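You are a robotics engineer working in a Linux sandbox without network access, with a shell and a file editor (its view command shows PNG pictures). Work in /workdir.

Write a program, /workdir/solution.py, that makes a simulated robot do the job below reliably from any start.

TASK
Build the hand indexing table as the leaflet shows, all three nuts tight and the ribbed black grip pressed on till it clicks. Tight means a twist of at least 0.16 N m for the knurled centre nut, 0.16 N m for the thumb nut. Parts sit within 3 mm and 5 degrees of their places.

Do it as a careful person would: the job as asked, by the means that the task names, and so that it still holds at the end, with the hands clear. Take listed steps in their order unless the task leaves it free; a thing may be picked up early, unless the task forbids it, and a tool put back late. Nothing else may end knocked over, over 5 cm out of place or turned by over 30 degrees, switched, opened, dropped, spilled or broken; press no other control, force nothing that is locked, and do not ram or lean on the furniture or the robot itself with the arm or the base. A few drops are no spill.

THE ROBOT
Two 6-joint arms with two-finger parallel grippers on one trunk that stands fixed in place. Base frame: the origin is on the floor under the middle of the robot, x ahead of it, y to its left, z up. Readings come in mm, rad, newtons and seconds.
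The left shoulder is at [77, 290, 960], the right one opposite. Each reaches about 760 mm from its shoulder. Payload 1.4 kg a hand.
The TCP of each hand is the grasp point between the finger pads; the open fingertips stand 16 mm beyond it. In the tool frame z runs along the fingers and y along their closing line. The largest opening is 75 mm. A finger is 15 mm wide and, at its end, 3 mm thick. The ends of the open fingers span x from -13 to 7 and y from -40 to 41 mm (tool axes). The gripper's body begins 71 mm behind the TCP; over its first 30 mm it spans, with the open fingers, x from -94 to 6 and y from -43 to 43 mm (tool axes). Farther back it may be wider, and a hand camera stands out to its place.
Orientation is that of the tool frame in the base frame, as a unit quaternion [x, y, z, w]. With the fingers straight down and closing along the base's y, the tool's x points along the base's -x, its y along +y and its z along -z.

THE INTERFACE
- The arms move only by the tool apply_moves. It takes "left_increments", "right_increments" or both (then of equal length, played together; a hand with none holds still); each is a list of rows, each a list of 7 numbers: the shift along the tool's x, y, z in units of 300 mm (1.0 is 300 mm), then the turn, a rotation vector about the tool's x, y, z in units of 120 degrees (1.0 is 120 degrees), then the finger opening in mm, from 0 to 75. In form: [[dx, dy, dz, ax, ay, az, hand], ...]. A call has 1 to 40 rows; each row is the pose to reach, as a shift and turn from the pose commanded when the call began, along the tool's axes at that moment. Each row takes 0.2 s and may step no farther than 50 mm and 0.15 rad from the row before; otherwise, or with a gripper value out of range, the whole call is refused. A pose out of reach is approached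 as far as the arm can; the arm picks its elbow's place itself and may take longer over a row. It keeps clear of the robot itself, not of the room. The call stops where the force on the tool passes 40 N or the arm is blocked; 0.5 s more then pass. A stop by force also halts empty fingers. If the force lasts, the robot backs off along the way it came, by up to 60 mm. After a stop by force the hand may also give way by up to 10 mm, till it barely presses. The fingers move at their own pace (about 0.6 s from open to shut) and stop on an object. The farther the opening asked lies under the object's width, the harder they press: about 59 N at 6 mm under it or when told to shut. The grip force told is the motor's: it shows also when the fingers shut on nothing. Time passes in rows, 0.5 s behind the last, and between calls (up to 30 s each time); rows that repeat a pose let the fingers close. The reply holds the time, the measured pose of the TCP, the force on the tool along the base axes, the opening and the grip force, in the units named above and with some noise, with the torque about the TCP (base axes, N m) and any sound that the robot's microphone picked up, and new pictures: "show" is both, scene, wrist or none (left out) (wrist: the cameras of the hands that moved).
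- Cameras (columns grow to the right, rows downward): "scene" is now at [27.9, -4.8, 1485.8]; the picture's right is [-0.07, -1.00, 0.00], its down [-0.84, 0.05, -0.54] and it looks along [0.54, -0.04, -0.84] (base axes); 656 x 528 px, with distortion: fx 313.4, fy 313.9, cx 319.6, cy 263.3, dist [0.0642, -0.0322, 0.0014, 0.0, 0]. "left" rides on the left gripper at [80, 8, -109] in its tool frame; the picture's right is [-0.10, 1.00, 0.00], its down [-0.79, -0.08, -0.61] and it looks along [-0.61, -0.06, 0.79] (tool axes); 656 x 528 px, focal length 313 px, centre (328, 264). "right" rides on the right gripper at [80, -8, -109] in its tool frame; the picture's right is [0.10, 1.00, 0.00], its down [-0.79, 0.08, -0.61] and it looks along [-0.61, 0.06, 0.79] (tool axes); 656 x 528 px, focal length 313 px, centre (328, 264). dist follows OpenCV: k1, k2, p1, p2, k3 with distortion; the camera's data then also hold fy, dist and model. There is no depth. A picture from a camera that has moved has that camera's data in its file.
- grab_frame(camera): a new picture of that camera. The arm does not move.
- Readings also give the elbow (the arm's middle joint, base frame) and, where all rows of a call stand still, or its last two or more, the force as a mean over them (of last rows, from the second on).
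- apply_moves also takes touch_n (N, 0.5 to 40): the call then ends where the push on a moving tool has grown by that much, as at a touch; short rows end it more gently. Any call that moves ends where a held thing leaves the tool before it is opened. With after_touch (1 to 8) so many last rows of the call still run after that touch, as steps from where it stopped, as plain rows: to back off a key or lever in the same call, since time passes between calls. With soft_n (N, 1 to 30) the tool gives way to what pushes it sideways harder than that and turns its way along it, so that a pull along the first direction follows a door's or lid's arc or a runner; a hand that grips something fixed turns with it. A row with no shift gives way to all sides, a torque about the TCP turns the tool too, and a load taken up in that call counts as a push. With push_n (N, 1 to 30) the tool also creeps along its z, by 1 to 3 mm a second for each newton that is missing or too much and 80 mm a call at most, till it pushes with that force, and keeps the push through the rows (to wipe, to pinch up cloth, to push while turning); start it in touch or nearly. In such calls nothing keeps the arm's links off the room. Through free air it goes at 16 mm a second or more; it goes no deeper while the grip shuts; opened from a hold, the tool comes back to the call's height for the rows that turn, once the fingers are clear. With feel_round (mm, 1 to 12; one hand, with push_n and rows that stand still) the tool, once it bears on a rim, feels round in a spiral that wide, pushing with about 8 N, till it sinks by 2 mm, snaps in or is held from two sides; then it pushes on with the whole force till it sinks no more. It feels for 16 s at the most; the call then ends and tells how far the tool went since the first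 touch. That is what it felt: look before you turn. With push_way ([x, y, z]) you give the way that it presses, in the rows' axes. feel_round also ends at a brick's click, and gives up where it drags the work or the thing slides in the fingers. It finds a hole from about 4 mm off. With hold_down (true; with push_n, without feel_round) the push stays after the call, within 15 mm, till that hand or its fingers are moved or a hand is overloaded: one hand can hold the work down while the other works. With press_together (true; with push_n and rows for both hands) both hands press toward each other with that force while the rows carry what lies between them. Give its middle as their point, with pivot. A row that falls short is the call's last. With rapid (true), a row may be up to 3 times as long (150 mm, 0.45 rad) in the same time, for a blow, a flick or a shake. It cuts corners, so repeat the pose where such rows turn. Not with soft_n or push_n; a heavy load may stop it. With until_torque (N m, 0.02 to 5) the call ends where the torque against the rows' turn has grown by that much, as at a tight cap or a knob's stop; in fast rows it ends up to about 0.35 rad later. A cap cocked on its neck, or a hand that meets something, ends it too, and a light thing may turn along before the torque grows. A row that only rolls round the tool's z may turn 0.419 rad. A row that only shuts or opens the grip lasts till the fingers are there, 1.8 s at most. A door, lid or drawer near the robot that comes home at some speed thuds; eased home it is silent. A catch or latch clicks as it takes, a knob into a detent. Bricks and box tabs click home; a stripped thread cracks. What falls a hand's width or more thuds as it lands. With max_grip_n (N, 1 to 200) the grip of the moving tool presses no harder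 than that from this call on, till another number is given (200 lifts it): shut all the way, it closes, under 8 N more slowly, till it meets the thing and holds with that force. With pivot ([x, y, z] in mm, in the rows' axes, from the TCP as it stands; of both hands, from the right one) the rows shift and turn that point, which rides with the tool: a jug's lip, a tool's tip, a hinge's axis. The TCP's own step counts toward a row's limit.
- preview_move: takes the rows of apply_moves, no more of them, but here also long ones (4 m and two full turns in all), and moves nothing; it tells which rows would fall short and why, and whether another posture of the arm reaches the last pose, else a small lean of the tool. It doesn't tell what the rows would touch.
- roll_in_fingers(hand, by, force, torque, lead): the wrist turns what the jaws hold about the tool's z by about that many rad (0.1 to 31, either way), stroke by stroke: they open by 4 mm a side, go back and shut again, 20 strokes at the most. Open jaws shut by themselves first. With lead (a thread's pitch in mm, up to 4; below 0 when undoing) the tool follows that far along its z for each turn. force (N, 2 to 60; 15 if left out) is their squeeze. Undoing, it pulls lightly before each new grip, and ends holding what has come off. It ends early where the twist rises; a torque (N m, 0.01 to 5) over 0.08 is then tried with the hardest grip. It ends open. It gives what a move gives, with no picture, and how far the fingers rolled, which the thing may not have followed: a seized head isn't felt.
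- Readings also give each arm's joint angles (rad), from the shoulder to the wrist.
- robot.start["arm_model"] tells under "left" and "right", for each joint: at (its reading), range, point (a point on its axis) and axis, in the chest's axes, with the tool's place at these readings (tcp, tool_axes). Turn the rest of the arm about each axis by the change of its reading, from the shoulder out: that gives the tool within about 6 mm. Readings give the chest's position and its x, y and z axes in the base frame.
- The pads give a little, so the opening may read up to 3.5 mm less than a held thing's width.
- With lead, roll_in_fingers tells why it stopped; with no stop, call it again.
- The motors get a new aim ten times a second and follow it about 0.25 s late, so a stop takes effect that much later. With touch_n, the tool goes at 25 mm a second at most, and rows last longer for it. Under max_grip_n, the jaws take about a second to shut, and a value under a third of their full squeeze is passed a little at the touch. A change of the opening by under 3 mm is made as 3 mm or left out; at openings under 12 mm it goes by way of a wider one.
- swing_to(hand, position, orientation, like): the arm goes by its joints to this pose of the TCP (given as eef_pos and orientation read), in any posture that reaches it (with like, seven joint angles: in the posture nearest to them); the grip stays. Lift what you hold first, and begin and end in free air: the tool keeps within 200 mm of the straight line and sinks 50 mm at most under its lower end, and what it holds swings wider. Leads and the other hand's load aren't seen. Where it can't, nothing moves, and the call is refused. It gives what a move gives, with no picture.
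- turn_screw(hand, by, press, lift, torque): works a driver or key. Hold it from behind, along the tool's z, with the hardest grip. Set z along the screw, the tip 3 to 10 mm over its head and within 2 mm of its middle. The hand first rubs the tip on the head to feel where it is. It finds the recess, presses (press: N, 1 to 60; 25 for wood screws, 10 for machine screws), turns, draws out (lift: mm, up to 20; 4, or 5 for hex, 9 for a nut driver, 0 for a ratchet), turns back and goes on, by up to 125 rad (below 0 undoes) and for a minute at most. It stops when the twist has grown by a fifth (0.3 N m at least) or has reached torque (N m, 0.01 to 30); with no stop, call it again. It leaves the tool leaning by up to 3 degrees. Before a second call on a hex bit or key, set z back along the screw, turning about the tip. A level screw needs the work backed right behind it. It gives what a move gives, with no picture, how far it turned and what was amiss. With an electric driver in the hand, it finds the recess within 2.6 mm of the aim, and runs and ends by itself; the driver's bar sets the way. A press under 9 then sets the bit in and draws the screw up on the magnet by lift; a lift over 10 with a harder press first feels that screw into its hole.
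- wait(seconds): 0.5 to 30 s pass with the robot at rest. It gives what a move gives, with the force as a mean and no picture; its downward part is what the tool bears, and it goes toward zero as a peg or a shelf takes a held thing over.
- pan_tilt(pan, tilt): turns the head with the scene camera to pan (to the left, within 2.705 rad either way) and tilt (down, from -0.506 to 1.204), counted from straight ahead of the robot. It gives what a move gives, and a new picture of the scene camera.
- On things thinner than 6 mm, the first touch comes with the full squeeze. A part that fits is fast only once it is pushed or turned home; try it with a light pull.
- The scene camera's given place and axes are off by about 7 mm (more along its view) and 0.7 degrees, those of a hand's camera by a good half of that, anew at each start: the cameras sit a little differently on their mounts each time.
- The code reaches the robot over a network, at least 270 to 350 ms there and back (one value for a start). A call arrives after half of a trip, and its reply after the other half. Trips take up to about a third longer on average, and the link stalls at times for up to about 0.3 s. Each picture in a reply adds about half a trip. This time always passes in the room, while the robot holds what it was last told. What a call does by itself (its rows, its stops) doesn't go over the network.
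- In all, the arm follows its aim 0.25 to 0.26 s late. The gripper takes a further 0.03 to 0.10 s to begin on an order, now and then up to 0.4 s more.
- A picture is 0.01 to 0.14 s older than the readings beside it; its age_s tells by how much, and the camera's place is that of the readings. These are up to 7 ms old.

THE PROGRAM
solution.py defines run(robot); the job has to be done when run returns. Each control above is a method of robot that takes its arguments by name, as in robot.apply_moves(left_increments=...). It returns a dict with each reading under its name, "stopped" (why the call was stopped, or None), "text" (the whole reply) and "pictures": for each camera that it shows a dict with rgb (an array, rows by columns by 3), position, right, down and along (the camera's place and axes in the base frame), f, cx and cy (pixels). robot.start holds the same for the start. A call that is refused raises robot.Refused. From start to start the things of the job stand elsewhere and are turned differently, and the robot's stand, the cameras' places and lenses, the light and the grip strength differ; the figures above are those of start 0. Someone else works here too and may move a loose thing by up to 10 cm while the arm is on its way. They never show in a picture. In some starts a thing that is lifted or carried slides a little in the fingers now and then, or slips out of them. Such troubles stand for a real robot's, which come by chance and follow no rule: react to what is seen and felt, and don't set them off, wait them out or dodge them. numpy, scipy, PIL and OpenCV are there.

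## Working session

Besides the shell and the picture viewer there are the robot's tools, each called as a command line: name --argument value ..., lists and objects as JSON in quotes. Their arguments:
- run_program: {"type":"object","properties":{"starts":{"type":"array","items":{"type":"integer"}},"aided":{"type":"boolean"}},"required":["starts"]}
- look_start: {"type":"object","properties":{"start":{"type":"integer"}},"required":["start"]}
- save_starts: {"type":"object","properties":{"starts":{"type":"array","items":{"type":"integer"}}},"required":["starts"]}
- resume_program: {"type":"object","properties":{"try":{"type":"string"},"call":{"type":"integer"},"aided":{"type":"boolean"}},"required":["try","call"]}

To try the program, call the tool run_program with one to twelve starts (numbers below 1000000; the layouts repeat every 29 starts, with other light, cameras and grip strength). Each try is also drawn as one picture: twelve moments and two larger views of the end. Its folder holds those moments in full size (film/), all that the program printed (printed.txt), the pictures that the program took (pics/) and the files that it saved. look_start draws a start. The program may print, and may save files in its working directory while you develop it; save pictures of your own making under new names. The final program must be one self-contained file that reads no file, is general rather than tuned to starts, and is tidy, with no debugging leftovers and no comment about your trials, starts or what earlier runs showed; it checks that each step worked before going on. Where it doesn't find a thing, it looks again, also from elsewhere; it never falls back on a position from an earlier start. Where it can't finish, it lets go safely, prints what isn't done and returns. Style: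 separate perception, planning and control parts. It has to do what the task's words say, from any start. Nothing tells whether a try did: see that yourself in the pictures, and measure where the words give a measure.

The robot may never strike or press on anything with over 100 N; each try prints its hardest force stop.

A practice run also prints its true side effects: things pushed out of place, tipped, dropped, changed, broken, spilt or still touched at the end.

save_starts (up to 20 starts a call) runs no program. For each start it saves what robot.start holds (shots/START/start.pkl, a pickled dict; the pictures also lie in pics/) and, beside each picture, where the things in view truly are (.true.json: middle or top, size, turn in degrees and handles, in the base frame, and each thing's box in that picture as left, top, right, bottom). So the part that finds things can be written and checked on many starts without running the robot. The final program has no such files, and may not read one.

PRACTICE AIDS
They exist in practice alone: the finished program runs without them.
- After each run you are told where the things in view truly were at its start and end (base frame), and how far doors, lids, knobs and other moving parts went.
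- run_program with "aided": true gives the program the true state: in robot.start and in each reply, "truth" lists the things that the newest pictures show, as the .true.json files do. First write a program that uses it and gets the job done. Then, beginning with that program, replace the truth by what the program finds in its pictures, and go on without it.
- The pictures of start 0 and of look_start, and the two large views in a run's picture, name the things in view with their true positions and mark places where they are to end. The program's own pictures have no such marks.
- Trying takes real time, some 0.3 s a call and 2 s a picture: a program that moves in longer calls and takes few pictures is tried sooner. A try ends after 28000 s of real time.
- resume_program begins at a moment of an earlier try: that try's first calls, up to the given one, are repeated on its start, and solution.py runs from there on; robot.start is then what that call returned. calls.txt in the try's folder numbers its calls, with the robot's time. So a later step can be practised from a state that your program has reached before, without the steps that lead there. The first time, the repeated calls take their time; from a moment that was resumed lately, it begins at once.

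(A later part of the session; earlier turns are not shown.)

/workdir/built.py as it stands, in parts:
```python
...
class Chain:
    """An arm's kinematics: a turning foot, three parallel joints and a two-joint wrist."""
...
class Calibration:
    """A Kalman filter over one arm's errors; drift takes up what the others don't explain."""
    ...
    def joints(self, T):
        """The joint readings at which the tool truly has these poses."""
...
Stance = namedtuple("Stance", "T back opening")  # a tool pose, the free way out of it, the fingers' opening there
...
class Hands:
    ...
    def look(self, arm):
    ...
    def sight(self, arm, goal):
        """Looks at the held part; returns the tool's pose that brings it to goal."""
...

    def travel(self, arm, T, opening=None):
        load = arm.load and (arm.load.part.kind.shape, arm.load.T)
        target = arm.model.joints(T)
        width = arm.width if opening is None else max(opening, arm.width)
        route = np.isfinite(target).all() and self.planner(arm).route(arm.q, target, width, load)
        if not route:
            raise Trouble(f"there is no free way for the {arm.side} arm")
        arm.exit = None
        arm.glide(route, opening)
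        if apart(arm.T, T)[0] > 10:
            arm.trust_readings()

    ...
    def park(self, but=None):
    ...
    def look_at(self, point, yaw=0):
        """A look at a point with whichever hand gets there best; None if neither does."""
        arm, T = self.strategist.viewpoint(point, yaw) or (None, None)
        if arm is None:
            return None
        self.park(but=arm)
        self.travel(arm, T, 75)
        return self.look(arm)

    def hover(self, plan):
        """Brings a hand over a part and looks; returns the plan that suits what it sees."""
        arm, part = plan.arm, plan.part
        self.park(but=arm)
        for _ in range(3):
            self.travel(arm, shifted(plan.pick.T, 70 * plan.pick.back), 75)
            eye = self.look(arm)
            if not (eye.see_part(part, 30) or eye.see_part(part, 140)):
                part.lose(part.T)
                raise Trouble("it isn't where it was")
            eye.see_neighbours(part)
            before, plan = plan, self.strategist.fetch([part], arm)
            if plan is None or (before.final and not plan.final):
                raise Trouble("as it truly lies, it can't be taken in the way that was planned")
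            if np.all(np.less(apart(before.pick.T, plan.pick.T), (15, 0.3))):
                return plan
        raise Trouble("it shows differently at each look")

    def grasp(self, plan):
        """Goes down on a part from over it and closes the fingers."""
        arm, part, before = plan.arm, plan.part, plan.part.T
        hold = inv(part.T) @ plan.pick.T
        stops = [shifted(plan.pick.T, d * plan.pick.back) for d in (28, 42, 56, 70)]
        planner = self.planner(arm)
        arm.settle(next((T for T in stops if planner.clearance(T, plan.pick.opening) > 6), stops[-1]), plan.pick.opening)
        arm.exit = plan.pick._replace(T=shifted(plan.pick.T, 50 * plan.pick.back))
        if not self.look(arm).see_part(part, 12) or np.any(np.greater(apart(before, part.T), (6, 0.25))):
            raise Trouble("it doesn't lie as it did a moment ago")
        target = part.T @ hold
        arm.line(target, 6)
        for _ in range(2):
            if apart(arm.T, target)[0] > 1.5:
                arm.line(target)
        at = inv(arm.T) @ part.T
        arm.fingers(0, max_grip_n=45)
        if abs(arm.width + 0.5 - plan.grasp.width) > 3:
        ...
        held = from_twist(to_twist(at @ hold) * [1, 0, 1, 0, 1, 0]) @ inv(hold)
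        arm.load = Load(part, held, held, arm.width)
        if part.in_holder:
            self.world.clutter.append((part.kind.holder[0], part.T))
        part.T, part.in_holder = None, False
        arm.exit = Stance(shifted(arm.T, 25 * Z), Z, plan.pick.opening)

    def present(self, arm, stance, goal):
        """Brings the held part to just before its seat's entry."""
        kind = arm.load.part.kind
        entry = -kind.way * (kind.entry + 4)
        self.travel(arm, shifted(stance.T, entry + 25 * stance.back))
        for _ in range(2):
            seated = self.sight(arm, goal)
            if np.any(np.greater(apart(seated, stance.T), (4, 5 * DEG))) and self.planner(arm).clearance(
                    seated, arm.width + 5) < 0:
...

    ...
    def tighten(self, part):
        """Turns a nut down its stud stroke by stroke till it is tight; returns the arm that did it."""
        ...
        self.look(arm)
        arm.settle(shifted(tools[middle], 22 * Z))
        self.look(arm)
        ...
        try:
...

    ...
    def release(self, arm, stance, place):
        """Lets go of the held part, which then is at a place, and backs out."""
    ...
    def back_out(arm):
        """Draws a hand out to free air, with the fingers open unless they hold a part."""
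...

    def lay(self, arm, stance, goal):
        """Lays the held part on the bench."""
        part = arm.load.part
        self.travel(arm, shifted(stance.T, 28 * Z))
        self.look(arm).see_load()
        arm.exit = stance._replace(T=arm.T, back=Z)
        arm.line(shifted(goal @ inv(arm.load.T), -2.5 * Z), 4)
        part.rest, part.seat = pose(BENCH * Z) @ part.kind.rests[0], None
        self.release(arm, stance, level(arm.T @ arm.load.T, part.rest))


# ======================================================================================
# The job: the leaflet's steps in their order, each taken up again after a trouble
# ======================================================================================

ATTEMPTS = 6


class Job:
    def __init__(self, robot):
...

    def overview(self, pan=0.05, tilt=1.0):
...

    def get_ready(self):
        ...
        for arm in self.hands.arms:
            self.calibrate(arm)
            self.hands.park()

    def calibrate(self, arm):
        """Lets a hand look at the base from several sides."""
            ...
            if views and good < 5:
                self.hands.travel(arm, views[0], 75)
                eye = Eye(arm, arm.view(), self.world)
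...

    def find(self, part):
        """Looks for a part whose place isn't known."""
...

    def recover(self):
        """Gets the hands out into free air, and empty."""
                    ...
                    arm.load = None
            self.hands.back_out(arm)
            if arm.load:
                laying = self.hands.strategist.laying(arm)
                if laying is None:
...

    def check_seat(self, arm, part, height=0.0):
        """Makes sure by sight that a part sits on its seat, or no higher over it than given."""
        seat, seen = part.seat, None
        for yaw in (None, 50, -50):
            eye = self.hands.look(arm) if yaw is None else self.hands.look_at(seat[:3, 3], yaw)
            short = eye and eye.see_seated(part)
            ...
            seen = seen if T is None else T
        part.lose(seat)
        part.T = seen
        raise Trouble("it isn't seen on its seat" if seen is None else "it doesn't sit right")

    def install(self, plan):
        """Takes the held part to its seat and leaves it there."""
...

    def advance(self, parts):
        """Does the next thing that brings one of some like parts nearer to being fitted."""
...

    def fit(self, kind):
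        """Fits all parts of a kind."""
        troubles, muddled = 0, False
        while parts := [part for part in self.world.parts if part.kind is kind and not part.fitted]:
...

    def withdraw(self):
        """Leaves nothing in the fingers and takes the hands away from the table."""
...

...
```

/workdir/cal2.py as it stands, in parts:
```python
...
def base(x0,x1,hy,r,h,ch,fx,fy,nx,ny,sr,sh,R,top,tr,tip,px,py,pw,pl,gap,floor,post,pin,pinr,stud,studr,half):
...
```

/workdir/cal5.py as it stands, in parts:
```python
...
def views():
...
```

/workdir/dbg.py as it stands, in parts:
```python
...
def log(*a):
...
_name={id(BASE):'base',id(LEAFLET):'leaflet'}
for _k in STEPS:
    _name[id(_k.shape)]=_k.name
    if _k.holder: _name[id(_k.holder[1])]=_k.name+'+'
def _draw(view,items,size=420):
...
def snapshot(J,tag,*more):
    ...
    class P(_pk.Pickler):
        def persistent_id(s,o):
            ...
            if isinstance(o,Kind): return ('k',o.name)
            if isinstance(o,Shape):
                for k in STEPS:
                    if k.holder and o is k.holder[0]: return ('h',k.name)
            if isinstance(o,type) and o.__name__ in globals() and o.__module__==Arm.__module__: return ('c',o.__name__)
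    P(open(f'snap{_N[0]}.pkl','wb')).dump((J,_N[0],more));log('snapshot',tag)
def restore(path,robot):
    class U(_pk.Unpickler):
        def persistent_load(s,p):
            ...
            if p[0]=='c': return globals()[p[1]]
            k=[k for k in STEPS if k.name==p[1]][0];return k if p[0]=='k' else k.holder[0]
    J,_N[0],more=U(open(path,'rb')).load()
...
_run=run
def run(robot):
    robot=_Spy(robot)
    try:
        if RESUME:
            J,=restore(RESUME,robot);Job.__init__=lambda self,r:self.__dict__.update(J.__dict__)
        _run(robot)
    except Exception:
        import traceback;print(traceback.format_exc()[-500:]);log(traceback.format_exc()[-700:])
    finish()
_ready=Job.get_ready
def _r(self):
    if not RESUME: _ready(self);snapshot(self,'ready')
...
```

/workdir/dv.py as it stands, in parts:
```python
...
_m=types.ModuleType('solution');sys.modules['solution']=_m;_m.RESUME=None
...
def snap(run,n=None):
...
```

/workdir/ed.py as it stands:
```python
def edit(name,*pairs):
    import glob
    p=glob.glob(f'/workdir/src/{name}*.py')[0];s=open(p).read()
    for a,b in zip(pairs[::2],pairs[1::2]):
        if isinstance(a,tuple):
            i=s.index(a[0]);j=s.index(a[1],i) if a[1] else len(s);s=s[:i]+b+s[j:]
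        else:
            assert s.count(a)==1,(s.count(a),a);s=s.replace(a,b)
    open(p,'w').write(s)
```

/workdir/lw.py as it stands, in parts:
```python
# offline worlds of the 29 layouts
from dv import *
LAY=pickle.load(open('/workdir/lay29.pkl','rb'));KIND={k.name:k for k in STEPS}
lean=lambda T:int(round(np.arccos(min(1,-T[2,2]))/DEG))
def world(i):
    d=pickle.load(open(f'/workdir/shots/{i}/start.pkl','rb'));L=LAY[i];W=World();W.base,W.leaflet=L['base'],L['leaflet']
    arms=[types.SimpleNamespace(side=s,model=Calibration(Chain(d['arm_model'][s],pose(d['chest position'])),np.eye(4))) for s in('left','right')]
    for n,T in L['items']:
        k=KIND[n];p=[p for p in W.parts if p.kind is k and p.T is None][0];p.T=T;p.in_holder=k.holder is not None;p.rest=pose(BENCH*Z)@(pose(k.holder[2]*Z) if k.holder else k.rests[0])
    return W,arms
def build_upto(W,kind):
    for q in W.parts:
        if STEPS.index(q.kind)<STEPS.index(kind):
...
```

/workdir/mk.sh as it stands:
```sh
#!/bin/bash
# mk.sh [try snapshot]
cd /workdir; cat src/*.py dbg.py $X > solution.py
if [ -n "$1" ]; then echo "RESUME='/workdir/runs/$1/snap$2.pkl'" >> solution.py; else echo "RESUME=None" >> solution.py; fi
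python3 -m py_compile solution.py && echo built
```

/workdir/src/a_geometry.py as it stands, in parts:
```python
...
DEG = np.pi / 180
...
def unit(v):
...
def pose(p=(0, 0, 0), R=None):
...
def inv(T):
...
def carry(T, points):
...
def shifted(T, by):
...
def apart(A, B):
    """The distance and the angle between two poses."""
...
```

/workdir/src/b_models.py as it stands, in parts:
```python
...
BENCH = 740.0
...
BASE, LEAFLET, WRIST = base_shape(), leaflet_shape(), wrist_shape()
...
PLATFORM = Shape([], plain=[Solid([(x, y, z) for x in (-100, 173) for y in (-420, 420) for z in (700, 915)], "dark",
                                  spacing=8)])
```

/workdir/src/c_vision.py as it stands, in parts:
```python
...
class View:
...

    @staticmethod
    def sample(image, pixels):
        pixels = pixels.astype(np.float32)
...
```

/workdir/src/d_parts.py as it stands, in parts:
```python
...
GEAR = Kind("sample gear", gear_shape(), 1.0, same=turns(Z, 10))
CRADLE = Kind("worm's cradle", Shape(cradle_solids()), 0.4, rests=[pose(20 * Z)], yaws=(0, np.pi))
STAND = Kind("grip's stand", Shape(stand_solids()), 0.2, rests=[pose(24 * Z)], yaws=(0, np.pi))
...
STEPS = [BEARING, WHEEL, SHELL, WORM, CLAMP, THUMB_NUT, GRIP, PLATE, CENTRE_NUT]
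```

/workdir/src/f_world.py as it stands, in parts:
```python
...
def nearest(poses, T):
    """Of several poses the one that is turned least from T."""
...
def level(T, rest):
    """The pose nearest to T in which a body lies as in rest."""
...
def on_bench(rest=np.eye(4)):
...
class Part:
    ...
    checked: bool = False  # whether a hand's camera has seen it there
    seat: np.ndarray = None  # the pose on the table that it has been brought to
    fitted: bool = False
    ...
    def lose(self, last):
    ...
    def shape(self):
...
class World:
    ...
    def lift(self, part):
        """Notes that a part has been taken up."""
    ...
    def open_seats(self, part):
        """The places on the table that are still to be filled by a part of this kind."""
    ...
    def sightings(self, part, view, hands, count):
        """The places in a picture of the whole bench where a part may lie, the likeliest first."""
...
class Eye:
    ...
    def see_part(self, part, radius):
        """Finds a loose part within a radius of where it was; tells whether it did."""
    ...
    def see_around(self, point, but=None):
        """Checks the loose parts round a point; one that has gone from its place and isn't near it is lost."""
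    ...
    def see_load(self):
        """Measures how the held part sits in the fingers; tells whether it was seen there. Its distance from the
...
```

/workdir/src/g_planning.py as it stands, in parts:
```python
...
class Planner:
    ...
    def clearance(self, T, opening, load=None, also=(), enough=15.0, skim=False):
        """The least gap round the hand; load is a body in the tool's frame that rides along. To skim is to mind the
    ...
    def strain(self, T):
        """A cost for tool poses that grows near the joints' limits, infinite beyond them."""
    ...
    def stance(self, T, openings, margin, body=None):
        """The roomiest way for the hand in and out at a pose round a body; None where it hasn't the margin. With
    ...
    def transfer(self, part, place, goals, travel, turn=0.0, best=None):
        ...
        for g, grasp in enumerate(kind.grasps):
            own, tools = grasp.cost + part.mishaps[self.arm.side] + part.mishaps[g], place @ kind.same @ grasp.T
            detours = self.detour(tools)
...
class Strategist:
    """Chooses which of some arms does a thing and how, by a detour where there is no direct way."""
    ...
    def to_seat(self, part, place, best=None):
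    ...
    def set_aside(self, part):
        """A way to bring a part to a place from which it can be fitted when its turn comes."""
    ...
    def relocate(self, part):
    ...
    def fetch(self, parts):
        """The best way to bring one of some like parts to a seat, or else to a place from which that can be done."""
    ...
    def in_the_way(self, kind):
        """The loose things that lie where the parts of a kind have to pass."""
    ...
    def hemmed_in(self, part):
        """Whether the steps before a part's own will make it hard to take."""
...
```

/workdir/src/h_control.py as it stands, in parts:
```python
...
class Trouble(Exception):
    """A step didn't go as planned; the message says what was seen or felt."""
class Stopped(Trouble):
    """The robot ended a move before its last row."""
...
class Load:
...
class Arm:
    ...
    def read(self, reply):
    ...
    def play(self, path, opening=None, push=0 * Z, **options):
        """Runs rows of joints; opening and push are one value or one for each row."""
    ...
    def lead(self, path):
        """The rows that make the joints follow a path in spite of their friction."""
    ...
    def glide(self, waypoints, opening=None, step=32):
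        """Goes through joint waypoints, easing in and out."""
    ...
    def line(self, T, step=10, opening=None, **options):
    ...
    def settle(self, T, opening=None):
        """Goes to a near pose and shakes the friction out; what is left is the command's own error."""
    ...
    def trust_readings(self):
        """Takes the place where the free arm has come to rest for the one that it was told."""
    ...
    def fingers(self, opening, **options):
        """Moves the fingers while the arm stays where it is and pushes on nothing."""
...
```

```bash
cd /workdir && python3 - <<'E'
from ed import edit
edit('i',('    def travel(','    @staticmethod\n    def park_pose'),'''    def travel(self, arm, T, opening=75):
        """Takes a hand through free air; empty fingers that are wider than opening close to that."""
        load = arm.load and (arm.load.part.kind.shape, arm.load.T)
        target, opening = arm.model.joints(T), min(opening, arm.opening)
        width = arm.width if load else opening
        route = np.isfinite(target).all() and self.planner(arm).route(arm.q, target, width, load)
        if not route:
            raise Trouble(f"there is no free way for the {arm.side} arm")
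        arm.exit = arm.over = None
        try:
            arm.glide(route, opening)
            log('  travel', arm.side, len(route), 'off %.1f' % apart(arm.T, T)[0])
            if apart(arm.T, T)[0] > 25:
                raise Stopped(f"the {arm.side} hand is held off its way")
        except Stopped:
            arm.exit = Stance(shifted(arm.T, 45 * Z), Z, opening)
            raise
        if apart(arm.T, T)[0] > 10:
            arm.trust_readings()

''',
'''        self.travel(arm, T, 75)
        return self.look(arm)''','''        self.travel(arm, T)
        return self.look(arm)''',
('    def hover(','        for _ in range(2):\n            if apart(arm.T, target)'),'''    def stand_off(self, plan, distances, room):
        """The nearest of some poses on the way in to a part at which the hand has room."""
        planner, pick = self.planner(plan.arm), plan.pick
        stops = [T for T in (shifted(pick.T, d * pick.back) for d in distances) if np.isfinite(planner.strain(T))]
        return max(stops, key=lambda T: planner.clearance(T, pick.opening, enough=room),
                   default=shifted(pick.T, distances[0] * pick.back))

    def hover(self, plan):
        """Brings a hand over a part and looks where that and its neighbours truly lie."""
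        arm, part = plan.arm, plan.part
        self.park(but=arm)
        self.travel(arm, self.stand_off(plan, (70, 95, 120), 10), plan.pick.opening)
        arm.over, eye = plan.pick.T, self.look(arm)
        if not (eye.see_part(part, 30) or eye.see_part(part, 140)):
            part.lose(part.T)
            raise Trouble("it isn't where it was")
        eye.see_around(part.T[:3, 3], but=part)

    def close_in(self, plan):
        """Takes a last, near look at a part; returns the tool's pose for taking it."""
        arm, part, before = plan.arm, plan.part, plan.part.T
        arm.exit, arm.over = plan.pick._replace(T=arm.T), None
        arm.settle(self.stand_off(plan, (28, 42, 56, 70), AMPLE), plan.pick.opening)
        if not self.look(arm).see_part(part, 12) or np.any(np.greater(apart(before, part.T), (6, 0.25))):
            raise Trouble("it doesn't lie as it did a moment ago")
        return part.T @ inv(before) @ plan.pick.T

    def drag(self, plan):
        """Presses the shut fingertips on a part and draws it over the bench."""
        arm, part, length = plan.arm, plan.part, np.linalg.norm(plan.by)
        target, press = self.close_in(plan), min(3 + part.mishaps.total(), 7)
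        arm.line(shifted(target, 4 * Z), 5)
        arm.line(shifted(target, -5 * Z), 2)
        start, before = pose([*target[:2, 3], arm.T[2, 3]], target[:3, :3]), part.T
        log('   touch', (arm.T - target)[:3, 3].round(1), 'by', plan.by.round(0))
        path = arm.model.joints(np.array([shifted(start, s * plan.by) for s in np.linspace(0, 1, int(length / 3))]))
        try:
            arm.play(arm.lead(path), push=0.5 * (press + part.kind.weight) * unit(plan.by) - press * Z)
            arm.play(np.array([arm.q] * 2))
        finally:
            part.T = shifted(before, (arm.T - start)[:3, 3] * [1, 1, 0])
            part.dragged += length
            arm.exit = plan.leaving._replace(T=shifted(arm.T, 12 * Z + 65 * plan.leaving.back))
        arm.line(shifted(arm.T, 12 * Z), 3)
        self.back_out(arm)
        if not self.look(arm).see_part(part, 20 + length):
            part.lose(part.T)
            raise Trouble("it isn't seen where it was drawn to")
        log('   dragged', (part.T - before)[:3, 3].round(1), 'turned %.0f' % (apart(before, part.T)[1] / DEG))
        part.dragged += apart(before, part.T)[0] - length
        if apart(before, part.T)[0] < 0.3 * length:
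            raise Trouble("the fingertips slide over it")

    def grasp(self, plan):
        """Goes down on a part from over it and closes the fingers."""
        arm, part, hold = plan.arm, plan.part, inv(plan.part.T) @ plan.pick.T
        target = self.close_in(plan)
        arm.line(target, 6)
''',
'''        arm.load = Load(part, held, held, arm.width)
        if part.in_holder:
            self.world.clutter.append((part.kind.holder[0], part.T))
        part.T, part.in_holder = None, False
''','''        log('   gripped', arm.width, arm.reply[arm.side + '_grasp_force'], 'room %.1f' % plan.pick.room)
        arm.load = Load(part, arm.width, held, held, held)
        self.world.lift(part)
''',
'arm.fingers(0, max_grip_n=45)','arm.fingers(0, max_grip_n=70 if part.kind.weight > 1 else 45)',
'''        entry = -kind.way * (kind.entry + 4)
        self.travel(arm, shifted(stance.T, entry + 25 * stance.back))
''','''        entry = -kind.way * (kind.entry + 4)
        if apart(self.sight(arm, goal), stance.T)[1] > 15 * DEG:
            raise Trouble("it has swung round in the fingers")
        self.travel(arm, shifted(stance.T, entry + 25 * stance.back))
''',
'''        arm.settle(shifted(tools[middle], 22 * Z))''','''        arm.settle(shifted(tools[middle], 22 * Z), opening)''',
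('    def lay(',''),'''    def lay(self, arm, stance, goal):
        """Lays the held part on the bench; one that has swung in the fingers swings back as it is set down."""
        part = arm.load.part
        self.look(arm).see_load()
        droop = max(0, BENCH - carry(stance.T @ arm.load.T, part.kind.shape.corners)[:, 2].min())
        self.travel(arm, shifted(stance.T, (28 + droop) * Z))
        self.look(arm).see_load()
        arm.exit = stance._replace(T=arm.T, back=Z)
        arm.line(shifted(goal @ inv(arm.load.T if droop < 6 else arm.load.first), -2.5 * Z), 4)
        part.rest, part.seat = on_bench(part.kind.rests[0]), None
        self.release(arm, stance, level(arm.T @ arm.load.T, part.rest))
        if not self.look(arm).see_part(part, 40):
            part.lose(part.T)
''')
edit('j',('ATTEMPTS = 6','class Job'),'''ATTEMPTS = 10  # troubles in one step
MOVES = 30  # things done in one step


''',
'''            self.calibrate(arm)
            self.hands.park()
''','''            self.calibrate(arm)
            self.hands.park()
''',
'self.hands.travel(arm, views[0], 75)','self.hands.travel(arm, views[0])',
('    def find(','    def recover'),'''    def inspect(self):
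        """Lets a hand's camera check a part that only the head has seen; tells whether there was one."""
        part = min((part for part in self.world.parts if part.loose and not part.checked),
                   key=lambda part: part.T[1, 3], default=None)
        if part:
            point = part.T[:3, 3]
            eye = self.hands.look_at(point)
            if eye:
                eye.see_around(point, but=part)
            part.checked = True
            if eye and not (eye.see_part(part, 30) or eye.see_part(part, 120)):
                part.lose(None)
        return part is not None

    def hunches(self, part):
        """Poses near which a lost part may lie, and how near: where it was, where the head sees its like, and
        then all over the bench."""
        if part.last is not None:
            yield level(part.last, part.rest), 140
        for pan in (0.05, -0.25, 0.3):
            self.hands.park()
            yield from ((T, 30) for score, T in self.world.sightings(part, *self.overview(pan), 2) if score > 0.3)
        for y in (0, 170, -170, 340, -340):
            for x in (110, -50, -210):
                yield shifted(part.rest, np.r_[self.world.base[:2, 3] + [x, y], 0]), 120

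    def find(self, part):
        """Looks for a part whose place isn't known."""
        for seat in self.world.open_seats(part) if part.last is not None else ():
            if np.linalg.norm(np.cross((seat - part.last)[:3, 3], part.kind.way)) < 15:
                with suppress(Trouble):
                    part.T = part.seat = nearest(seat @ part.kind.alike, part.last)
                    self.check_seat(None, part)
                    part.fitted = not part.kind.squeeze
                if part.T is not None:
                    return
        for T, radius in self.hunches(part):
            eye = self.hands.look_at(T[:3, 3])
            part.T = T
            if eye and eye.see_part(part, radius):
                return
            part.T = None
        raise Trouble("it isn't to be found")

''',
'''            self.hands.back_out(arm)
            if arm.load:
                laying''','''            if arm.exit:
                self.hands.back_out(arm)
                arm.trust_readings()
            if arm.load:
                laying''',
'''        for yaw in (None, 50, -50):
''','''        for yaw in (None if arm else 0, 50, -50):
''',
'''        part.lose(seat)
        part.T = seen
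''','''        part.lose(seat)
        if seen is not None:
            part.T, part.rest, part.checked = seen, None, True
''',
('    def advance(','    def withdraw'),'''    def approach(self, choose):
        """Hovers over parts till the plan that choose() gives suits what the hand's camera sees."""
        plan = choose()
        for _ in range(5):
            if plan is None:
                raise Trouble("there is no way to take it")
            self.hands.hover(plan)
            before, plan = plan, choose()
            if (type(plan) is type(before) and plan.arm is before.arm and plan.part is before.part
                    and np.all(np.less(apart(before.pick.T, plan.pick.T), (15, 0.3)))):
                return plan
        raise Trouble("it shows differently at each look")

    def move(self, choose):
        """Carries out the plan that choose() gives."""
        plan = self.approach(choose)
        arm, part = plan.arm, plan.part
        log('==', part.kind.name, arm.side, 'DRAG' if isinstance(plan, Drag) else 'final' if plan.final else 'STAGE', 'lean %.0f' % (np.arccos(min(1, -plan.pick.T[2, 2])) / DEG), 't', arm.reply['time'])
        part.mishaps.update({arm.side: 0.4, "drag" if isinstance(plan, Drag) else plan.grasp: 0.6})
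        if isinstance(plan, Drag):
            self.hands.drag(plan)
        else:
            self.hands.grasp(plan)
            if plan.final:
                self.install(plan)
                part.fitted = not part.kind.squeeze
            else:
                self.hands.back_out(arm)
                self.hands.lay(arm, plan.place, plan.goal)
        part.mishaps.clear()

    def prepare(self):
        """Does one thing that makes the bench ready for building; tells whether there was one to do."""
        strategist = self.hands.strategist
        if self.inspect():
            return True
        for part in self.world.parts:
            if part.kind.seats and part.T is None and not part.sought:
                part.sought = True
                self.find(part)
                return True
        for part in self.world.parts:
            if part.kind.seats and part.loose and strategist.hemmed_in(part) and strategist.relocate(part):
                self.move(lambda: strategist.relocate(part))
                return True
        return False

    def advance(self, kind):
        """Does one thing that brings the parts of a kind nearer to being fitted; tells whether there was one to do."""
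        strategist = self.hands.strategist
        parts = [part for part in self.world.parts if part.kind is kind and not part.fitted]
        if not parts:
            return False
        started = [part for part in parts if part.seat is not None]
        lost = [part for part in parts if part.T is None]
        blocking = [part for part in strategist.in_the_way(kind) if strategist.relocate(part)]
        if started:
            arm = self.hands.tighten(started[0])
            self.hands.back_out(arm)
            self.check_seat(arm, started[0])
            started[0].fitted = True
        elif lost:
            self.find(lost[0])
        elif blocking:
            self.move(lambda: strategist.relocate(blocking[0]))
        else:
            self.move(lambda: strategist.fetch([part for part in parts if part.loose]))
        return True

    def persist(self, name, action):
        """Repeats an action till it has nothing left to do, and puts things in order after each trouble."""
        troubles, muddled = 0, False
        for _ in range(MOVES):
            try:
                if muddled:
                    self.recover()
                    muddled = False
                if not action():
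                    return
                snapshot(self, name)
            except Trouble as trouble:
                print(f"{name}: {trouble}")
                log('TROUBLE', trouble)
                troubles, muddled = troubles + 1, True
                if troubles >= ATTEMPTS:
                    break
        raise Trouble(f"{name}: given up")

    def build(self):
        self.get_ready()
        with suppress(Trouble):
            self.persist("making ready", self.prepare)
        for kind in STEPS:
            self.persist(kind.name, lambda: self.advance(kind))

''',
('def run(',''),'''def run(robot):
    job = Job(robot)
    try:
        job.build()
    except Trouble as trouble:
        print(trouble)
    finally:
        job.withdraw()
        missing = [part.kind.name for part in job.world.parts if part.kind.seats and not part.fitted]
        print("Not fitted: " + ", ".join(missing) if missing else "The table is built.")
''',
'troubles, muddled = 0, False','troubles, muddled = 0, True')
edit('f','''    seat: np.ndarray = None  # the pose on''','''    sought: bool = False  # whether it has been looked for before the building began
    seat: np.ndarray = None  # the pose on''')
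edit('g','part.mishaps[g], place','part.mishaps[grasp], place')
import re
s=open('dbg.py').read()
s=s.replace("for _k in STEPS:\n    _name","KINDS=STEPS+[GEAR,CRADLE,STAND]\nfor _k in KINDS:\n    _name").replace("_name[id(_k.holder[1])]","_name[id(_k.nested)]")
s=s.replace('''            if isinstance(o,Shape):
                for k in STEPS:
                    if k.holder and o is k.holder[0]: return ('h',k.name)
''','''            if isinstance(o,Grasp):
                for k in STEPS:
                    if o in k.grasps: return ('g',k.name,k.grasps.index(o))
''').replace("k=[k for k in STEPS if k.name==p[1]][0];return k if p[0]=='k' else k.holder[0]","k=[k for k in KINDS if k.name==p[1]][0];return k if p[0]=='k' else k.grasps[p[2]] if p[0]=='g' else k.holder.shape")
open('dbg.py','w').write(s)
s=open('dv.py').read()
s=re.sub(r"nm=\{.*\n","nm={id(PLATFORM):'platf',id(WRIST):'wrist',**_m._name}\n",s,1);open('dv.py','w').write(s)
open('lw.py','w').write('''# offline worlds of the 29 layouts
from dv import *
LAY=pickle.load(open('/workdir/lay29.pkl','rb'));KIND={k.name:k for k in STEPS}
lean=lambda T:int(round(np.arccos(min(1,-T[2,2]))/DEG))
def world(i):
    d=pickle.load(open(f'/workdir/shots/{i}/start.pkl','rb'));L=LAY[i];W=World();W.base,W.leaflet=L['base'],L['leaflet']
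    arms=[types.SimpleNamespace(side=s,over=None,model=Calibration(Chain(d['arm_model'][s],pose(d['chest position'])),np.eye(4))) for s in('left','right')]
    for n,T in L['items']:
        k=KIND[n];p=[p for p in W.parts if p.kind is k and p.T is None][0];p.T=T
    W.parts[-1].T=on_bench(pose(np.r_[W.base[:2,3]+[-100,-461],0]))
    return W,arms
''')
E
export OMP_NUM_THREADS=1 OPENBLAS_NUM_THREADS=1
cat > t1.py <<'E'
from dv import *
LAY=pickle.load(open('lay29.pkl','rb'));LF=pickle.load(open('leaf29.pkl','rb'))
for run in sorted(os.listdir('runs')):
    if run[:3] in('025','026','027','028'):
        i=int(run[9:])%29;LAY[i]['leaflet']=LAY[i]['base']@inv(snap(run,30).world.base)@LF[i]
pickle.dump(LAY,open('lay29.pkl','wb'))
E
python3 t1.py
cat > sim.py <<'E'
# dry run of the planner on the true layouts
from lw import *
def apply(W,plan):
    p=plan.part
    if isinstance(plan,Drag): p.T=shifted(p.T,plan.by);p.dragged+=np.linalg.norm(plan.by);return f'DRAG[{p.kind.name} {plan.arm.side[0]} lean{lean(plan.pick.T)} by{plan.by[:2].round()} r{plan.pick.room:.1f}]'
    W.lift(p);p.T=plan.goal;p.rest=on_bench(p.kind.rests[0])
    if plan.final: p.seat=plan.goal;p.fitted=True;return f'{p.kind.name.split()[-1][:3]}{plan.arm.side[0].upper()}{lean(plan.pick.T)}'+(f'(r{plan.pick.room:.1f})' if plan.pick.room<4.4 else '')
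    return f'STAGE[{p.kind.name} {plan.arm.side[0]} lean{lean(plan.pick.T)} r{plan.pick.room:.1f}]'
for i in map(int,sys.argv[1:]) if sys.argv[1:] else range(29):
    W,arms=world(i);S=Strategist(W,arms);out=[];t=time.time();worst=0
    for p in W.parts[:-1]:
        for _ in range(3):
            if S.hemmed_in(p):
                plan=S.relocate(p);out.append('early '+(apply(W,plan) if plan else 'NONE '+p.kind.name))
                if not plan: break
    for k in STEPS:
        for _ in range(8):
            ps=[p for p in W.parts if p.kind is k and not p.fitted]
            if not ps: break
            t1=time.time();bl=[S.relocate(p) or out.append('STUCK '+p.kind.name) for p in S.in_the_way(k)];plan=next(filter(None,bl),None) or S.fetch(ps);worst=max(worst,time.time()-t1)
            if not plan:
                out.append('NOWAY '+k.name)
                for p in ps: W.lift(p);p.T=p.seat=W.open_seats(p)[0];p.fitted=True
            else: out.append(apply(W,plan))
    print(i,'%.0fs/%.0fs'%(time.time()-t,worst),*out,flush=True)
E
timeout 570 python3 sim.py 0 4 6 7 8 9 11 12 18 20 22 27 28
```

```text
0 16s/4s early STAGE[saddle clamp r lean40 r3.9] beaL25 wheL25 sheR15 STAGE[half shell l lean25 r6.0] sheR30 shaR45 claL5 claR20 nutL10 nutR15 griR8 plaL25 nutL30
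4 11s/2s DRAG[thrust bearing l lean30 by[24. -1.] r8.0] beaL40 wheL10 sheR30(r3.3) STAGE[half shell r lean30 r6.0] sheL10 shaR53 claL0 claL15 nutR35 nutL45 griR8 plaL20 nutL20
6 17s/3s early DRAG[half shell r lean35 by[-74. -18.] r8.0] early DRAG[half shell l lean38 by[ 6. 92.] r8.0] beaL25 wheL20 STAGE[half shell r lean30 r6.0] sheL10 STAGE[half shell l lean30 r6.0] sheL15 shaR12 claL0 claL20 nutL10 nutR20 griR8 plaL20 nutL25
7 12s/4s beaL20 wheL5 sheR10 DRAG[half shell r lean25 by[-108.    4.] r8.0] sheR20 shaL38 claL0 claL10 nutL0 nutR5 griR8 plaL5 nutL5
8 16s/3s early DRAG[half shell l lean20 by[ 4. 24.] r8.0] early STAGE[centre nut r lean25 r4.3] beaR25 wheL25 sheR10 sheL25 shaR22 claL15 claR15 nutR0 nutL5 griR8 plaL25 nutR20
9 13s/3s early STAGE[centre nut r lean35 r2.4] beaL25 wheL0 sheL10 sheR15 shaR18 claL5 claR15 nutL0 nutR10 griR8 plaL0 nutL15
11 11s/3s early DRAG[saddle clamp l lean30 by[12. -4.] r8.0] beaL25 wheL20 sheL10 sheR30 shaL52 claL35 claL40 nutL5 nutR35 griR8 plaL20 nutL20
12 12s/3s beaL20 wheL5 sheL10 sheL35 shaL62 claL20 DRAG[saddle clamp r lean55 by[-107.  -11.] r8.0] STAGE[saddle clamp r lean40 r6.0] claL0 nutL10 nutL15 griL12 plaL15 nutL15
18 16s/2s early DRAG[saddle clamp r lean5 by[-75. -11.] r6.6] beaL25 wheL5 sheL15 STAGE[half shell r lean25 r6.0] sheR10 shaR46 claL15 claR15 nutR5 nutR30(r4.2) griR8 plaL20 nutL20
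20 11s/2s beaL20 wheL15 sheR15 sheR30 shaR18 claL5 claL15 nutR10 nutR30 DRAG[worm's cradle r lean5 by[  7. -35.] r8.0] griR8 plaL0 nutL10
22 12s/2s early DRAG[half shell l lean32 by[-76. -76.] r8.0] beaL30 wheL20 sheL10 sheL15 shaR52 claL0 claL10 nutL20 nutR35 griR15 plaL10 nutL20
27 13s/2s early STAGE[half shell r lean45 r2.1] beaL25 wheL5 sheR10 STAGE[half shell r lean0 r6.0] sheL10 shaR18 claL15 claR15 nutR5 nutR20 griR8 plaL20 nutL20
28 10s/2s beaR25 wheL5 sheL10 sheL30 shaR53 claR5 claR10 nutR0 nutR5 griR8 plaL5 nutR10<stdin>:311: DeprecationWarning: 'count' is passed as positional argument
```

```bash
cd /workdir && python3 - <<'E'
from ed import edit
edit('g',('    def relocate(','    def in_the_way'),'''    def relocate(self, part):
        plan = self.set_aside(part)
        return plan if plan and plan.pick.room > 3.5 else self.drag(part) or plan

    def fetch(self, parts):
        """The best way to bring one of some like parts to a seat, or else to a place from which that can be done."""
        best = None
        for part in parts:
            best = self.to_seat(part, part.T, best)
        if best is None:
            return next(filter(None, map(self.relocate, parts)), None)
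        awkward = not best.part.in_holder and (best.pick.room < 3 or best.part.mishaps.total() >= 2)
        return (awkward and self.drag(best.part)) or best._replace(final=True)

''')
E
./mk.sh
```

```text
built
```

run_program --starts '[62,64,66,70,78]'

```text
start 62: the program ran to its end; ended at 2074 s after 844 calls; force stops 0; side effects: none; picture: runs/030_start62/film.png
truly, at the start (base frame, mm): thrust bearing middle [640.0, 121.0, 748.0], turned 72.0 degrees; worm wheel middle [331.0, 130.0, 755.0], turned 137.0 degrees; slotted face plate middle [478.0, 300.0, 753.0], turned -57.0 degrees; worm shaft middle [634.0, -93.0, 760.0], turned 27.0 degrees; half shell middle [657.0, -269.0, 748.0], turned 8.0 degrees; saddle clamp middle [455.0, 15.0, 748.0], turned 71.0 degrees; half shell middle [472.0, -59.0, 748.0], turned -17.0 degrees; saddle clamp middle [587.0, 223.0, 748.0], turned 77.0 degrees; thumb nut middle [546.0, -144.0, 747.0], turned 108.0 degrees; thumb nut middle [545.0, -231.0, 747.0], turned -158.0 degrees; knurled centre nut middle [346.0, 286.0, 747.0], turned -35.0 degrees; ribbed hand grip middle [442.0, -193.0, 764.0], turned -73.0 degrees; brown sample mailer left front ear middle [365.0, -513.0, 741.0], turned to -0.0 degrees (shut 90.0, open 0.0); brown sample mailer front wall middle [364.0, -633.0, 741.0], turned to 0.0 degrees (shut 90.0, open 0.0); brown sample mailer left outer wall middle [450.0, -504.0, 741.0], turned to -0.0 degrees (shut 90.0, open 0.0); brown sample mailer left wall top middle [450.0, -470.0, 741.0], turned to 0.0 degrees (shut 90.0, open 0.0)
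truly, at the end (base frame, mm): thrust bearing middle [555.0, 123.0, 762.0], turned 99.0 degrees; worm wheel middle [555.0, 123.0, 786.0], turned -92.0 degrees; slotted face plate middle [478.0, 300.0, 753.0], turned -57.0 degrees; worm shaft middle [511.0, 114.0, 777.0], turned -180.0 degrees; half shell middle [511.0, 167.0, 769.0], turned 90.0 degrees; saddle clamp middle [511.0, 167.0, 785.0], turned -91.0 degrees; half shell middle [512.0, 79.0, 769.0], turned -90.0 degrees; saddle clamp middle [511.0, 79.0, 785.0], turned 90.0 degrees; thumb nut middle [371.0, -16.0, 747.0], turned -82.0 degrees; thumb nut middle [494.0, 79.0, 800.0], turned 3.0 degrees; knurled centre nut middle [346.0, 286.0, 747.0], turned -35.0 degrees; ribbed hand grip middle [442.0, -193.0, 764.0], turned -73.0 degrees; brown sample mailer left front ear middle [365.0, -513.0, 741.0], turned to -0.0 degrees (shut 90.0, open 0.0); brown sample mailer left inner wall middle [450.0, -437.0, 741.0], turned to 0.0 degrees (shut 90.0, open 0.0); brown sample mailer left wall top middle [450.0, -470.0, 741.0], turned to 0.0 degrees (shut 90.0, open 0.0); brown sample mailer left outer wall middle [450.0, -504.0, 741.0], turned to -0.0 degrees (shut 90.0, open 0.0)
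truly, parts that move: brown sample mailer left front ear turns from 90 (shut) to 0 (open) degrees: -0 at the start, -0 to -0 on the way, -0 at the end; brown sample mailer front wall turns from 90 (shut) to 0 (open) degrees: 0 at the start, 0 to 0 on the way, 0 at the end; brown sample mailer left outer wall turns from 90 (shut) to 0 (open) degrees: -0 at the start, -0 to -0 on the way, -0 at the end; brown sample mailer left wall top turns from 90 (shut) to 0 (open) degrees: 0 at the start, 0 to 0 on the way, 0 at the end; brown sample mailer left inner wall turns from 90 (shut) to 0 (open) degrees: 0 at the start, 0 to 0 on the way, 0 at the end; brown sample mailer left lid wing turns from 90 (shut) to 0 (open) degrees: 0 at the start, 0 to 0 on the way, 0 at the end; brown sample mailer left back ear turns from 90 (shut) to 0 (open) degrees: 0 at the start, 0 to 0 on the way, 0 at the end
thumb nut: the left arm stopped: stopped in row 7 (left hand): the held thing left the tool; the commanded pose is now the measured one
thumb nut: it doesn't catch its thread
thumb nut: it doesn't catch its thread
thumb nut: it doesn't catch its thread
thumb nut: it doesn't catch its thread
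thumb nut: it doesn't catch its thread
thumb nut: it doesn't catch its thread
thumb nut: it doesn't catch its thread
thumb nut: it doesn't catch its thread
thumb nut: it doesn't catch its thread
thumb nut: given up
Not fitted: thumb nut, hand grip, face plate, centre nut

start 64: the program ran to its end; ended at 1495 s after 563 calls; force stops 0; side effects: none; picture: runs/030_start64/film.png
truly, at the start (base frame, mm): thrust bearing middle [384.0, -12.0, 748.0], turned -23.0 degrees; worm wheel middle [580.0, 349.0, 755.0], turned 12.0 degrees; slotted face plate middle [531.0, 186.0, 753.0], turned 168.0 degrees; worm shaft middle [517.0, -106.0, 760.0], turned -3.0 degrees; half shell middle [678.0, -38.0, 748.0], turned -1.0 degrees; saddle clamp middle [404.0, 50.0, 748.0], turned -114.0 degrees; half shell middle [632.0, 84.0, 748.0], turned -34.0 degrees; saddle clamp middle [347.0, 141.0, 748.0], turned -111.0 degrees; thumb nut middle [391.0, -292.0, 747.0], turned -36.0 degrees; thumb nut middle [445.0, 4.0, 747.0], turned 178.0 degrees; knurled centre nut middle [330.0, 231.0, 747.0], turned -11.0 degrees; ribbed hand grip middle [440.0, -138.0, 764.0], turned -103.0 degrees; knob holder middle [439.0, -139.0, 744.0], turned -103.0 degrees; worm holder middle [518.0, -96.0, 751.0], turned -96.0 degrees; sample gear middle [455.0, -388.0, 749.0], turned -90.0 degrees; brown sample mailer left inner wall middle [450.0, -487.0, 741.0], turned to 0.0 degrees (shut 90.0, open 0.0)
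truly, at the end (base frame, mm): worm wheel middle [555.0, 73.0, 786.0], turned -19.0 degrees; slotted face plate middle [555.0, 73.0, 814.0], turned -180.0 degrees; worm shaft middle [511.0, 64.0, 777.0], turned 0.0 degrees; half shell middle [511.0, 117.0, 769.0], turned 90.0 degrees; saddle clamp middle [511.0, 29.0, 785.0], turned -90.0 degrees; half shell middle [511.0, 29.0, 769.0], turned -90.0 degrees; saddle clamp middle [511.0, 117.0, 785.0], turned 90.0 degrees; thumb nut middle [494.0, 29.0, 800.0], turned 128.0 degrees; thumb nut middle [494.0, 117.0, 800.0], turned -139.0 degrees; knurled centre nut middle [555.0, 73.0, 834.0], turned -81.0 degrees; ribbed hand grip middle [511.0, 1.0, 777.0], turned 0.0 degrees; brown sample mailer left front ear middle [365.0, -563.0, 741.0], turned to -0.0 degrees (shut 90.0, open 0.0); sample gear middle [455.0, -388.0, 749.0], turned -90.0 degrees; brown sample mailer left inner wall middle [450.0, -487.0, 741.0], turned to 0.0 degrees (shut 90.0, open 0.0); brown sample mailer left wall top middle [450.0, -520.0, 741.0], turned to 0.0 degrees (shut 90.0, open 0.0); brown sample mailer left outer wall middle [450.0, -554.0, 741.0], turned to -0.0 degrees (shut 90.0, open 0.0)
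truly, parts that move: brown sample mailer left inner wall turns from 90 (shut) to 0 (open) degrees: 0 at the start, 0 to 0 on the way, 0 at the end; brown sample mailer left front ear turns from 90 (shut) to 0 (open) degrees: -0 at the start, -0 to -0 on the way, -0 at the end; brown sample mailer left wall top turns from 90 (shut) to 0 (open) degrees: 0 at the start, 0 to 0 on the way, 0 at the end; brown sample mailer left outer wall turns from 90 (shut) to 0 (open) degrees: -0 at the start, -0 to -0 on the way, -0 at the end
making ready: it doesn't lie as it did a moment ago
The table is built.

start 66: the program ran to its end; ended at 1382 s after 500 calls; force stops 0; side effects: none; picture: runs/030_start66/film.png
truly, at the start (base frame, mm): thrust bearing middle [394.0, 73.0, 748.0], turned -180.0 degrees; worm wheel middle [364.0, 265.0, 755.0], turned 66.0 degrees; slotted face plate middle [558.0, 153.0, 753.0], turned -167.0 degrees; worm shaft middle [562.0, -192.0, 760.0], turned 5.0 degrees; half shell middle [324.0, -23.0, 748.0], turned -30.0 degrees; saddle clamp middle [384.0, 170.0, 748.0], turned -42.0 degrees; half shell middle [577.0, 31.0, 748.0], turned 65.0 degrees; saddle clamp middle [345.0, -414.0, 748.0], turned 41.0 degrees; thumb nut middle [365.0, -299.0, 747.0], turned 28.0 degrees; thumb nut middle [307.0, -98.0, 747.0], turned -161.0 degrees; knurled centre nut middle [585.0, -60.0, 747.0], turned 76.0 degrees; ribbed hand grip middle [407.0, -218.0, 764.0], turned -55.0 degrees; knob holder middle [408.0, -219.0, 744.0], turned -55.0 degrees; worm holder middle [561.0, -182.0, 751.0], turned -88.0 degrees; sample gear middle [405.0, -488.0, 749.0], turned -90.0 degrees
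truly, at the end (base frame, mm): worm wheel middle [505.0, -27.0, 786.0], turned 156.0 degrees; slotted face plate middle [505.0, -27.0, 814.0], turned 180.0 degrees; worm shaft middle [461.0, -36.0, 777.0], turned 180.0 degrees; half shell middle [461.0, -71.0, 769.0], turned -90.0 degrees; saddle clamp middle [462.0, 17.0, 785.0], turned -90.0 degrees; half shell middle [461.0, 17.0, 769.0], turned 90.0 degrees; saddle clamp middle [461.0, -71.0, 785.0], turned -90.0 degrees; thumb nut middle [444.0, 17.0, 800.0], turned -167.0 degrees; thumb nut middle [444.0, -71.0, 800.0], turned -40.0 degrees; knurled centre nut middle [505.0, -27.0, 834.0], turned -48.0 degrees; ribbed hand grip middle [461.0, -99.0, 777.0], turned 180.0 degrees; sample gear middle [405.0, -488.0, 749.0], turned -90.0 degrees; brown sample mailer left inner wall middle [400.0, -587.0, 741.0], turned to 0.0 degrees (shut 90.0, open 0.0); brown sample mailer left front ear middle [315.0, -663.0, 741.0], turned to -0.0 degrees (shut 90.0, open 0.0); brown sample mailer left wall top middle [400.0, -620.0, 741.0], turned to 0.0 degrees (shut 90.0, open 0.0); knob holder middle [408.0, -219.0, 744.0], turned -55.0 degrees
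truly, parts that move: brown sample mailer left inner wall turns from 90 (shut) to 0 (open) degrees: 0 at the start, 0 to 0 on the way, 0 at the end; brown sample mailer left wall top turns from 90 (shut) to 0 (open) degrees: 0 at the start, 0 to 0 on the way, 0 at the end; brown sample mailer left front ear turns from 90 (shut) to 0 (open) degrees: -0 at the start, -0 to -0 on the way, -0 at the end; brown sample mailer left outer wall turns from 90 (shut) to 0 (open) degrees: -0 at the start, -0 to -0 on the way, -0 at the end
The table is built.

start 70: the program ran to its end; ended at 1414 s after 521 calls; force stops 0; side effects: none; picture: runs/030_start70/film.png
truly, at the start (base frame, mm): thrust bearing middle [372.0, 303.0, 748.0], turned -79.0 degrees; worm wheel middle [382.0, 401.0, 755.0], turned 151.0 degrees; slotted face plate middle [572.0, 398.0, 753.0], turned 180.0 degrees; worm shaft middle [625.0, 6.0, 760.0], turned 18.0 degrees; half shell middle [385.0, 222.0, 748.0], turned -155.0 degrees; saddle clamp middle [761.0, -101.0, 748.0], turned 66.0 degrees; half shell middle [400.0, -177.0, 748.0], turned -91.0 degrees; saddle clamp middle [535.0, 2.0, 748.0], turned -41.0 degrees; thumb nut middle [443.0, 162.0, 747.0], turned 100.0 degrees; thumb nut middle [528.0, 63.0, 747.0], turned -60.0 degrees; knurled centre nut middle [579.0, 285.0, 747.0], turned -19.0 degrees; ribbed hand grip middle [458.0, -11.0, 764.0], turned -84.0 degrees; knob holder middle [458.0, -12.0, 744.0], turned -84.0 degrees; sample gear middle [455.0, -288.0, 749.0], turned -90.0 degrees; worm holder middle [622.0, 15.0, 751.0], turned -75.0 degrees
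truly, at the end (base frame, mm): thrust bearing middle [555.0, 173.0, 762.0], turned 40.0 degrees; worm wheel middle [555.0, 173.0, 786.0], turned -127.0 degrees; slotted face plate middle [555.0, 173.0, 814.0], turned -180.0 degrees; worm shaft middle [511.0, 164.0, 777.0], turned 0.0 degrees; half shell middle [512.0, 217.0, 769.0], turned -90.0 degrees; saddle clamp middle [511.0, 217.0, 785.0], turned -90.0 degrees; half shell middle [511.0, 129.0, 769.0], turned -90.0 degrees; saddle clamp middle [511.0, 129.0, 785.0], turned -90.0 degrees; thumb nut middle [494.0, 217.0, 800.0], turned -121.0 degrees; thumb nut middle [494.0, 129.0, 800.0], turned 82.0 degrees; knurled centre nut middle [555.0, 173.0, 834.0], turned -125.0 degrees; ribbed hand grip middle [511.0, 101.0, 777.0], turned 0.0 degrees; brown sample mailer left front ear middle [364.0, -463.0, 741.0], turned to -0.0 degrees (shut 90.0, open 0.0); brown sample mailer front wall middle [363.0, -583.0, 741.0], turned to 0.0 degrees (shut 90.0, open 0.0); brown sample mailer left wall top middle [450.0, -420.0, 741.0], turned to 0.0 degrees (shut 90.0, open 0.0); brown sample mailer left outer wall middle [450.0, -454.0, 741.0], turned to -0.0 degrees (shut 90.0, open 0.0)
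truly, parts that move: brown sample mailer left front ear turns from 90 (shut) to 0 (open) degrees: -0 at the start, -0 to -0 on the way, -0 at the end; brown sample mailer front wall turns from 90 (shut) to 0 (open) degrees: 0 at the start, 0 to 0 on the way, 0 at the end; brown sample mailer left outer wall turns from 90 (shut) to 0 (open) degrees: -0 at the start, -0 to -0 on the way, -0 at the end; brown sample mailer left wall top turns from 90 (shut) to 0 (open) degrees: 0 at the start, 0 to 0 on the way, 0 at the end; brown sample mailer left inner wall turns from 90 (shut) to 0 (open) degrees: 0 at the start, 0 to 0 on the way, 0 at the end
worm shaft: it doesn't lie as it did a moment ago
saddle clamp: the fingertips slide over it
thumb nut: the fingers closed to 0.0 mm instead of 24
The table is built.

start 78: the program ran to its end; ended at 958 s after 358 calls; force stops 0; side effects: none; picture: runs/030_start78/film.png
truly, at the start (base frame, mm): thrust bearing middle [365.0, 280.0, 748.0], turned -2.0 degrees; worm wheel middle [563.0, 178.0, 755.0], turned 18.0 degrees; slotted face plate middle [325.0, 62.0, 753.0], turned -98.0 degrees; worm shaft middle [496.0, -55.0, 760.0], turned 12.0 degrees; half shell middle [465.0, -235.0, 748.0], turned -153.0 degrees; saddle clamp middle [485.0, 196.0, 748.0], turned 160.0 degrees; half shell middle [388.0, -236.0, 748.0], turned -148.0 degrees; saddle clamp middle [409.0, -81.0, 748.0], turned 107.0 degrees; thumb nut middle [584.0, -149.0, 747.0], turned -110.0 degrees; thumb nut middle [410.0, -167.0, 747.0], turned 81.0 degrees; knurled centre nut middle [382.0, 163.0, 747.0], turned 65.0 degrees; ribbed hand grip middle [531.0, -231.0, 764.0], turned -103.0 degrees; worm holder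 middle [495.0, -45.0, 751.0], turned -81.0 degrees; sample gear middle [405.0, -388.0, 749.0], turned -90.0 degrees; knob holder middle [530.0, -232.0, 744.0], turned -103.0 degrees; brown sample mailer left inner wall middle [400.0, -487.0, 741.0], turned to 0.0 degrees (shut 90.0, open 0.0)
truly, at the end (base frame, mm): thrust bearing middle [505.0, 73.0, 762.0], turned -101.0 degrees; worm wheel middle [505.0, 73.0, 786.0], turned -1.0 degrees; slotted face plate middle [325.0, 62.0, 753.0], turned -98.0 degrees; worm shaft middle [462.0, 63.0, 777.0], turned 0.0 degrees; half shell middle [462.0, 117.0, 769.0], turned -90.0 degrees; saddle clamp middle [461.0, 29.0, 785.0], turned 90.0 degrees; half shell middle [462.0, 29.0, 769.0], turned -90.0 degrees; saddle clamp middle [461.0, 117.0, 785.0], turned 90.0 degrees; thumb nut middle [444.0, 117.0, 800.0], turned 51.0 degrees; thumb nut middle [444.0, 29.0, 800.0], turned -137.0 degrees; knurled centre nut middle [382.0, 163.0, 747.0], turned 65.0 degrees; ribbed hand grip middle [531.0, -231.0, 764.0], turned -103.0 degrees; sample gear middle [405.0, -388.0, 749.0], turned -90.0 degrees; brown sample mailer left front ear middle [315.0, -563.0, 741.0], turned to -0.0 degrees (shut 90.0, open 0.0); brown sample mailer left inner wall middle [400.0, -487.0, 741.0], turned to 0.0 degrees (shut 90.0, open 0.0); brown sample mailer left wall top middle [400.0, -520.0, 741.0], turned to 0.0 degrees (shut 90.0, open 0.0)
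truly, parts that move: brown sample mailer left inner wall turns from 90 (shut) to 0 (open) degrees: 0 at the start, 0 to 0 on the way, 0 at the end; brown sample mailer left front ear turns from 90 (shut) to 0 (open) degrees: -0 at the start, -0 to -0 on the way, -0 at the end; brown sample mailer left wall top turns from 90 (shut) to 0 (open) degrees: 0 at the start, 0 to 0 on the way, 0 at the end; brown sample mailer left outer wall turns from 90 (shut) to 0 (open) degrees: -0 at the start, -0 to -0 on the way, -0 at the end
Not fitted: hand grip, face plate, centre nut
 alike=array([[[ 1.,  0.,  0.,  0.],
        [ 0.,  1.,  0.,  0.],
        [ 0.,  0.,  1.,  0.],
        [ 0.,  0.,  0.,  1.]],

       [[-1., -0.,  0.,  0.],
        [ 0., -1.,  0.,  0.],
        [ 0.,  0.,  1.,  0.],
        [ 0.,  0.,  0.,  1.]]]), entry=0.0, way=array([-0., -0., -1.]), rests=[array([[ 1.,  0.,  0.,  0.],
       [ 0.,  1.,  0.,  0.],
       [ 0.,  0.,  1., 20.],
       [ 0.,  0.,  0.,  1.]])], yaws=(0, 3.141592653589793), twists=(0,), squeeze=0.0, holder=None) is not in list
```

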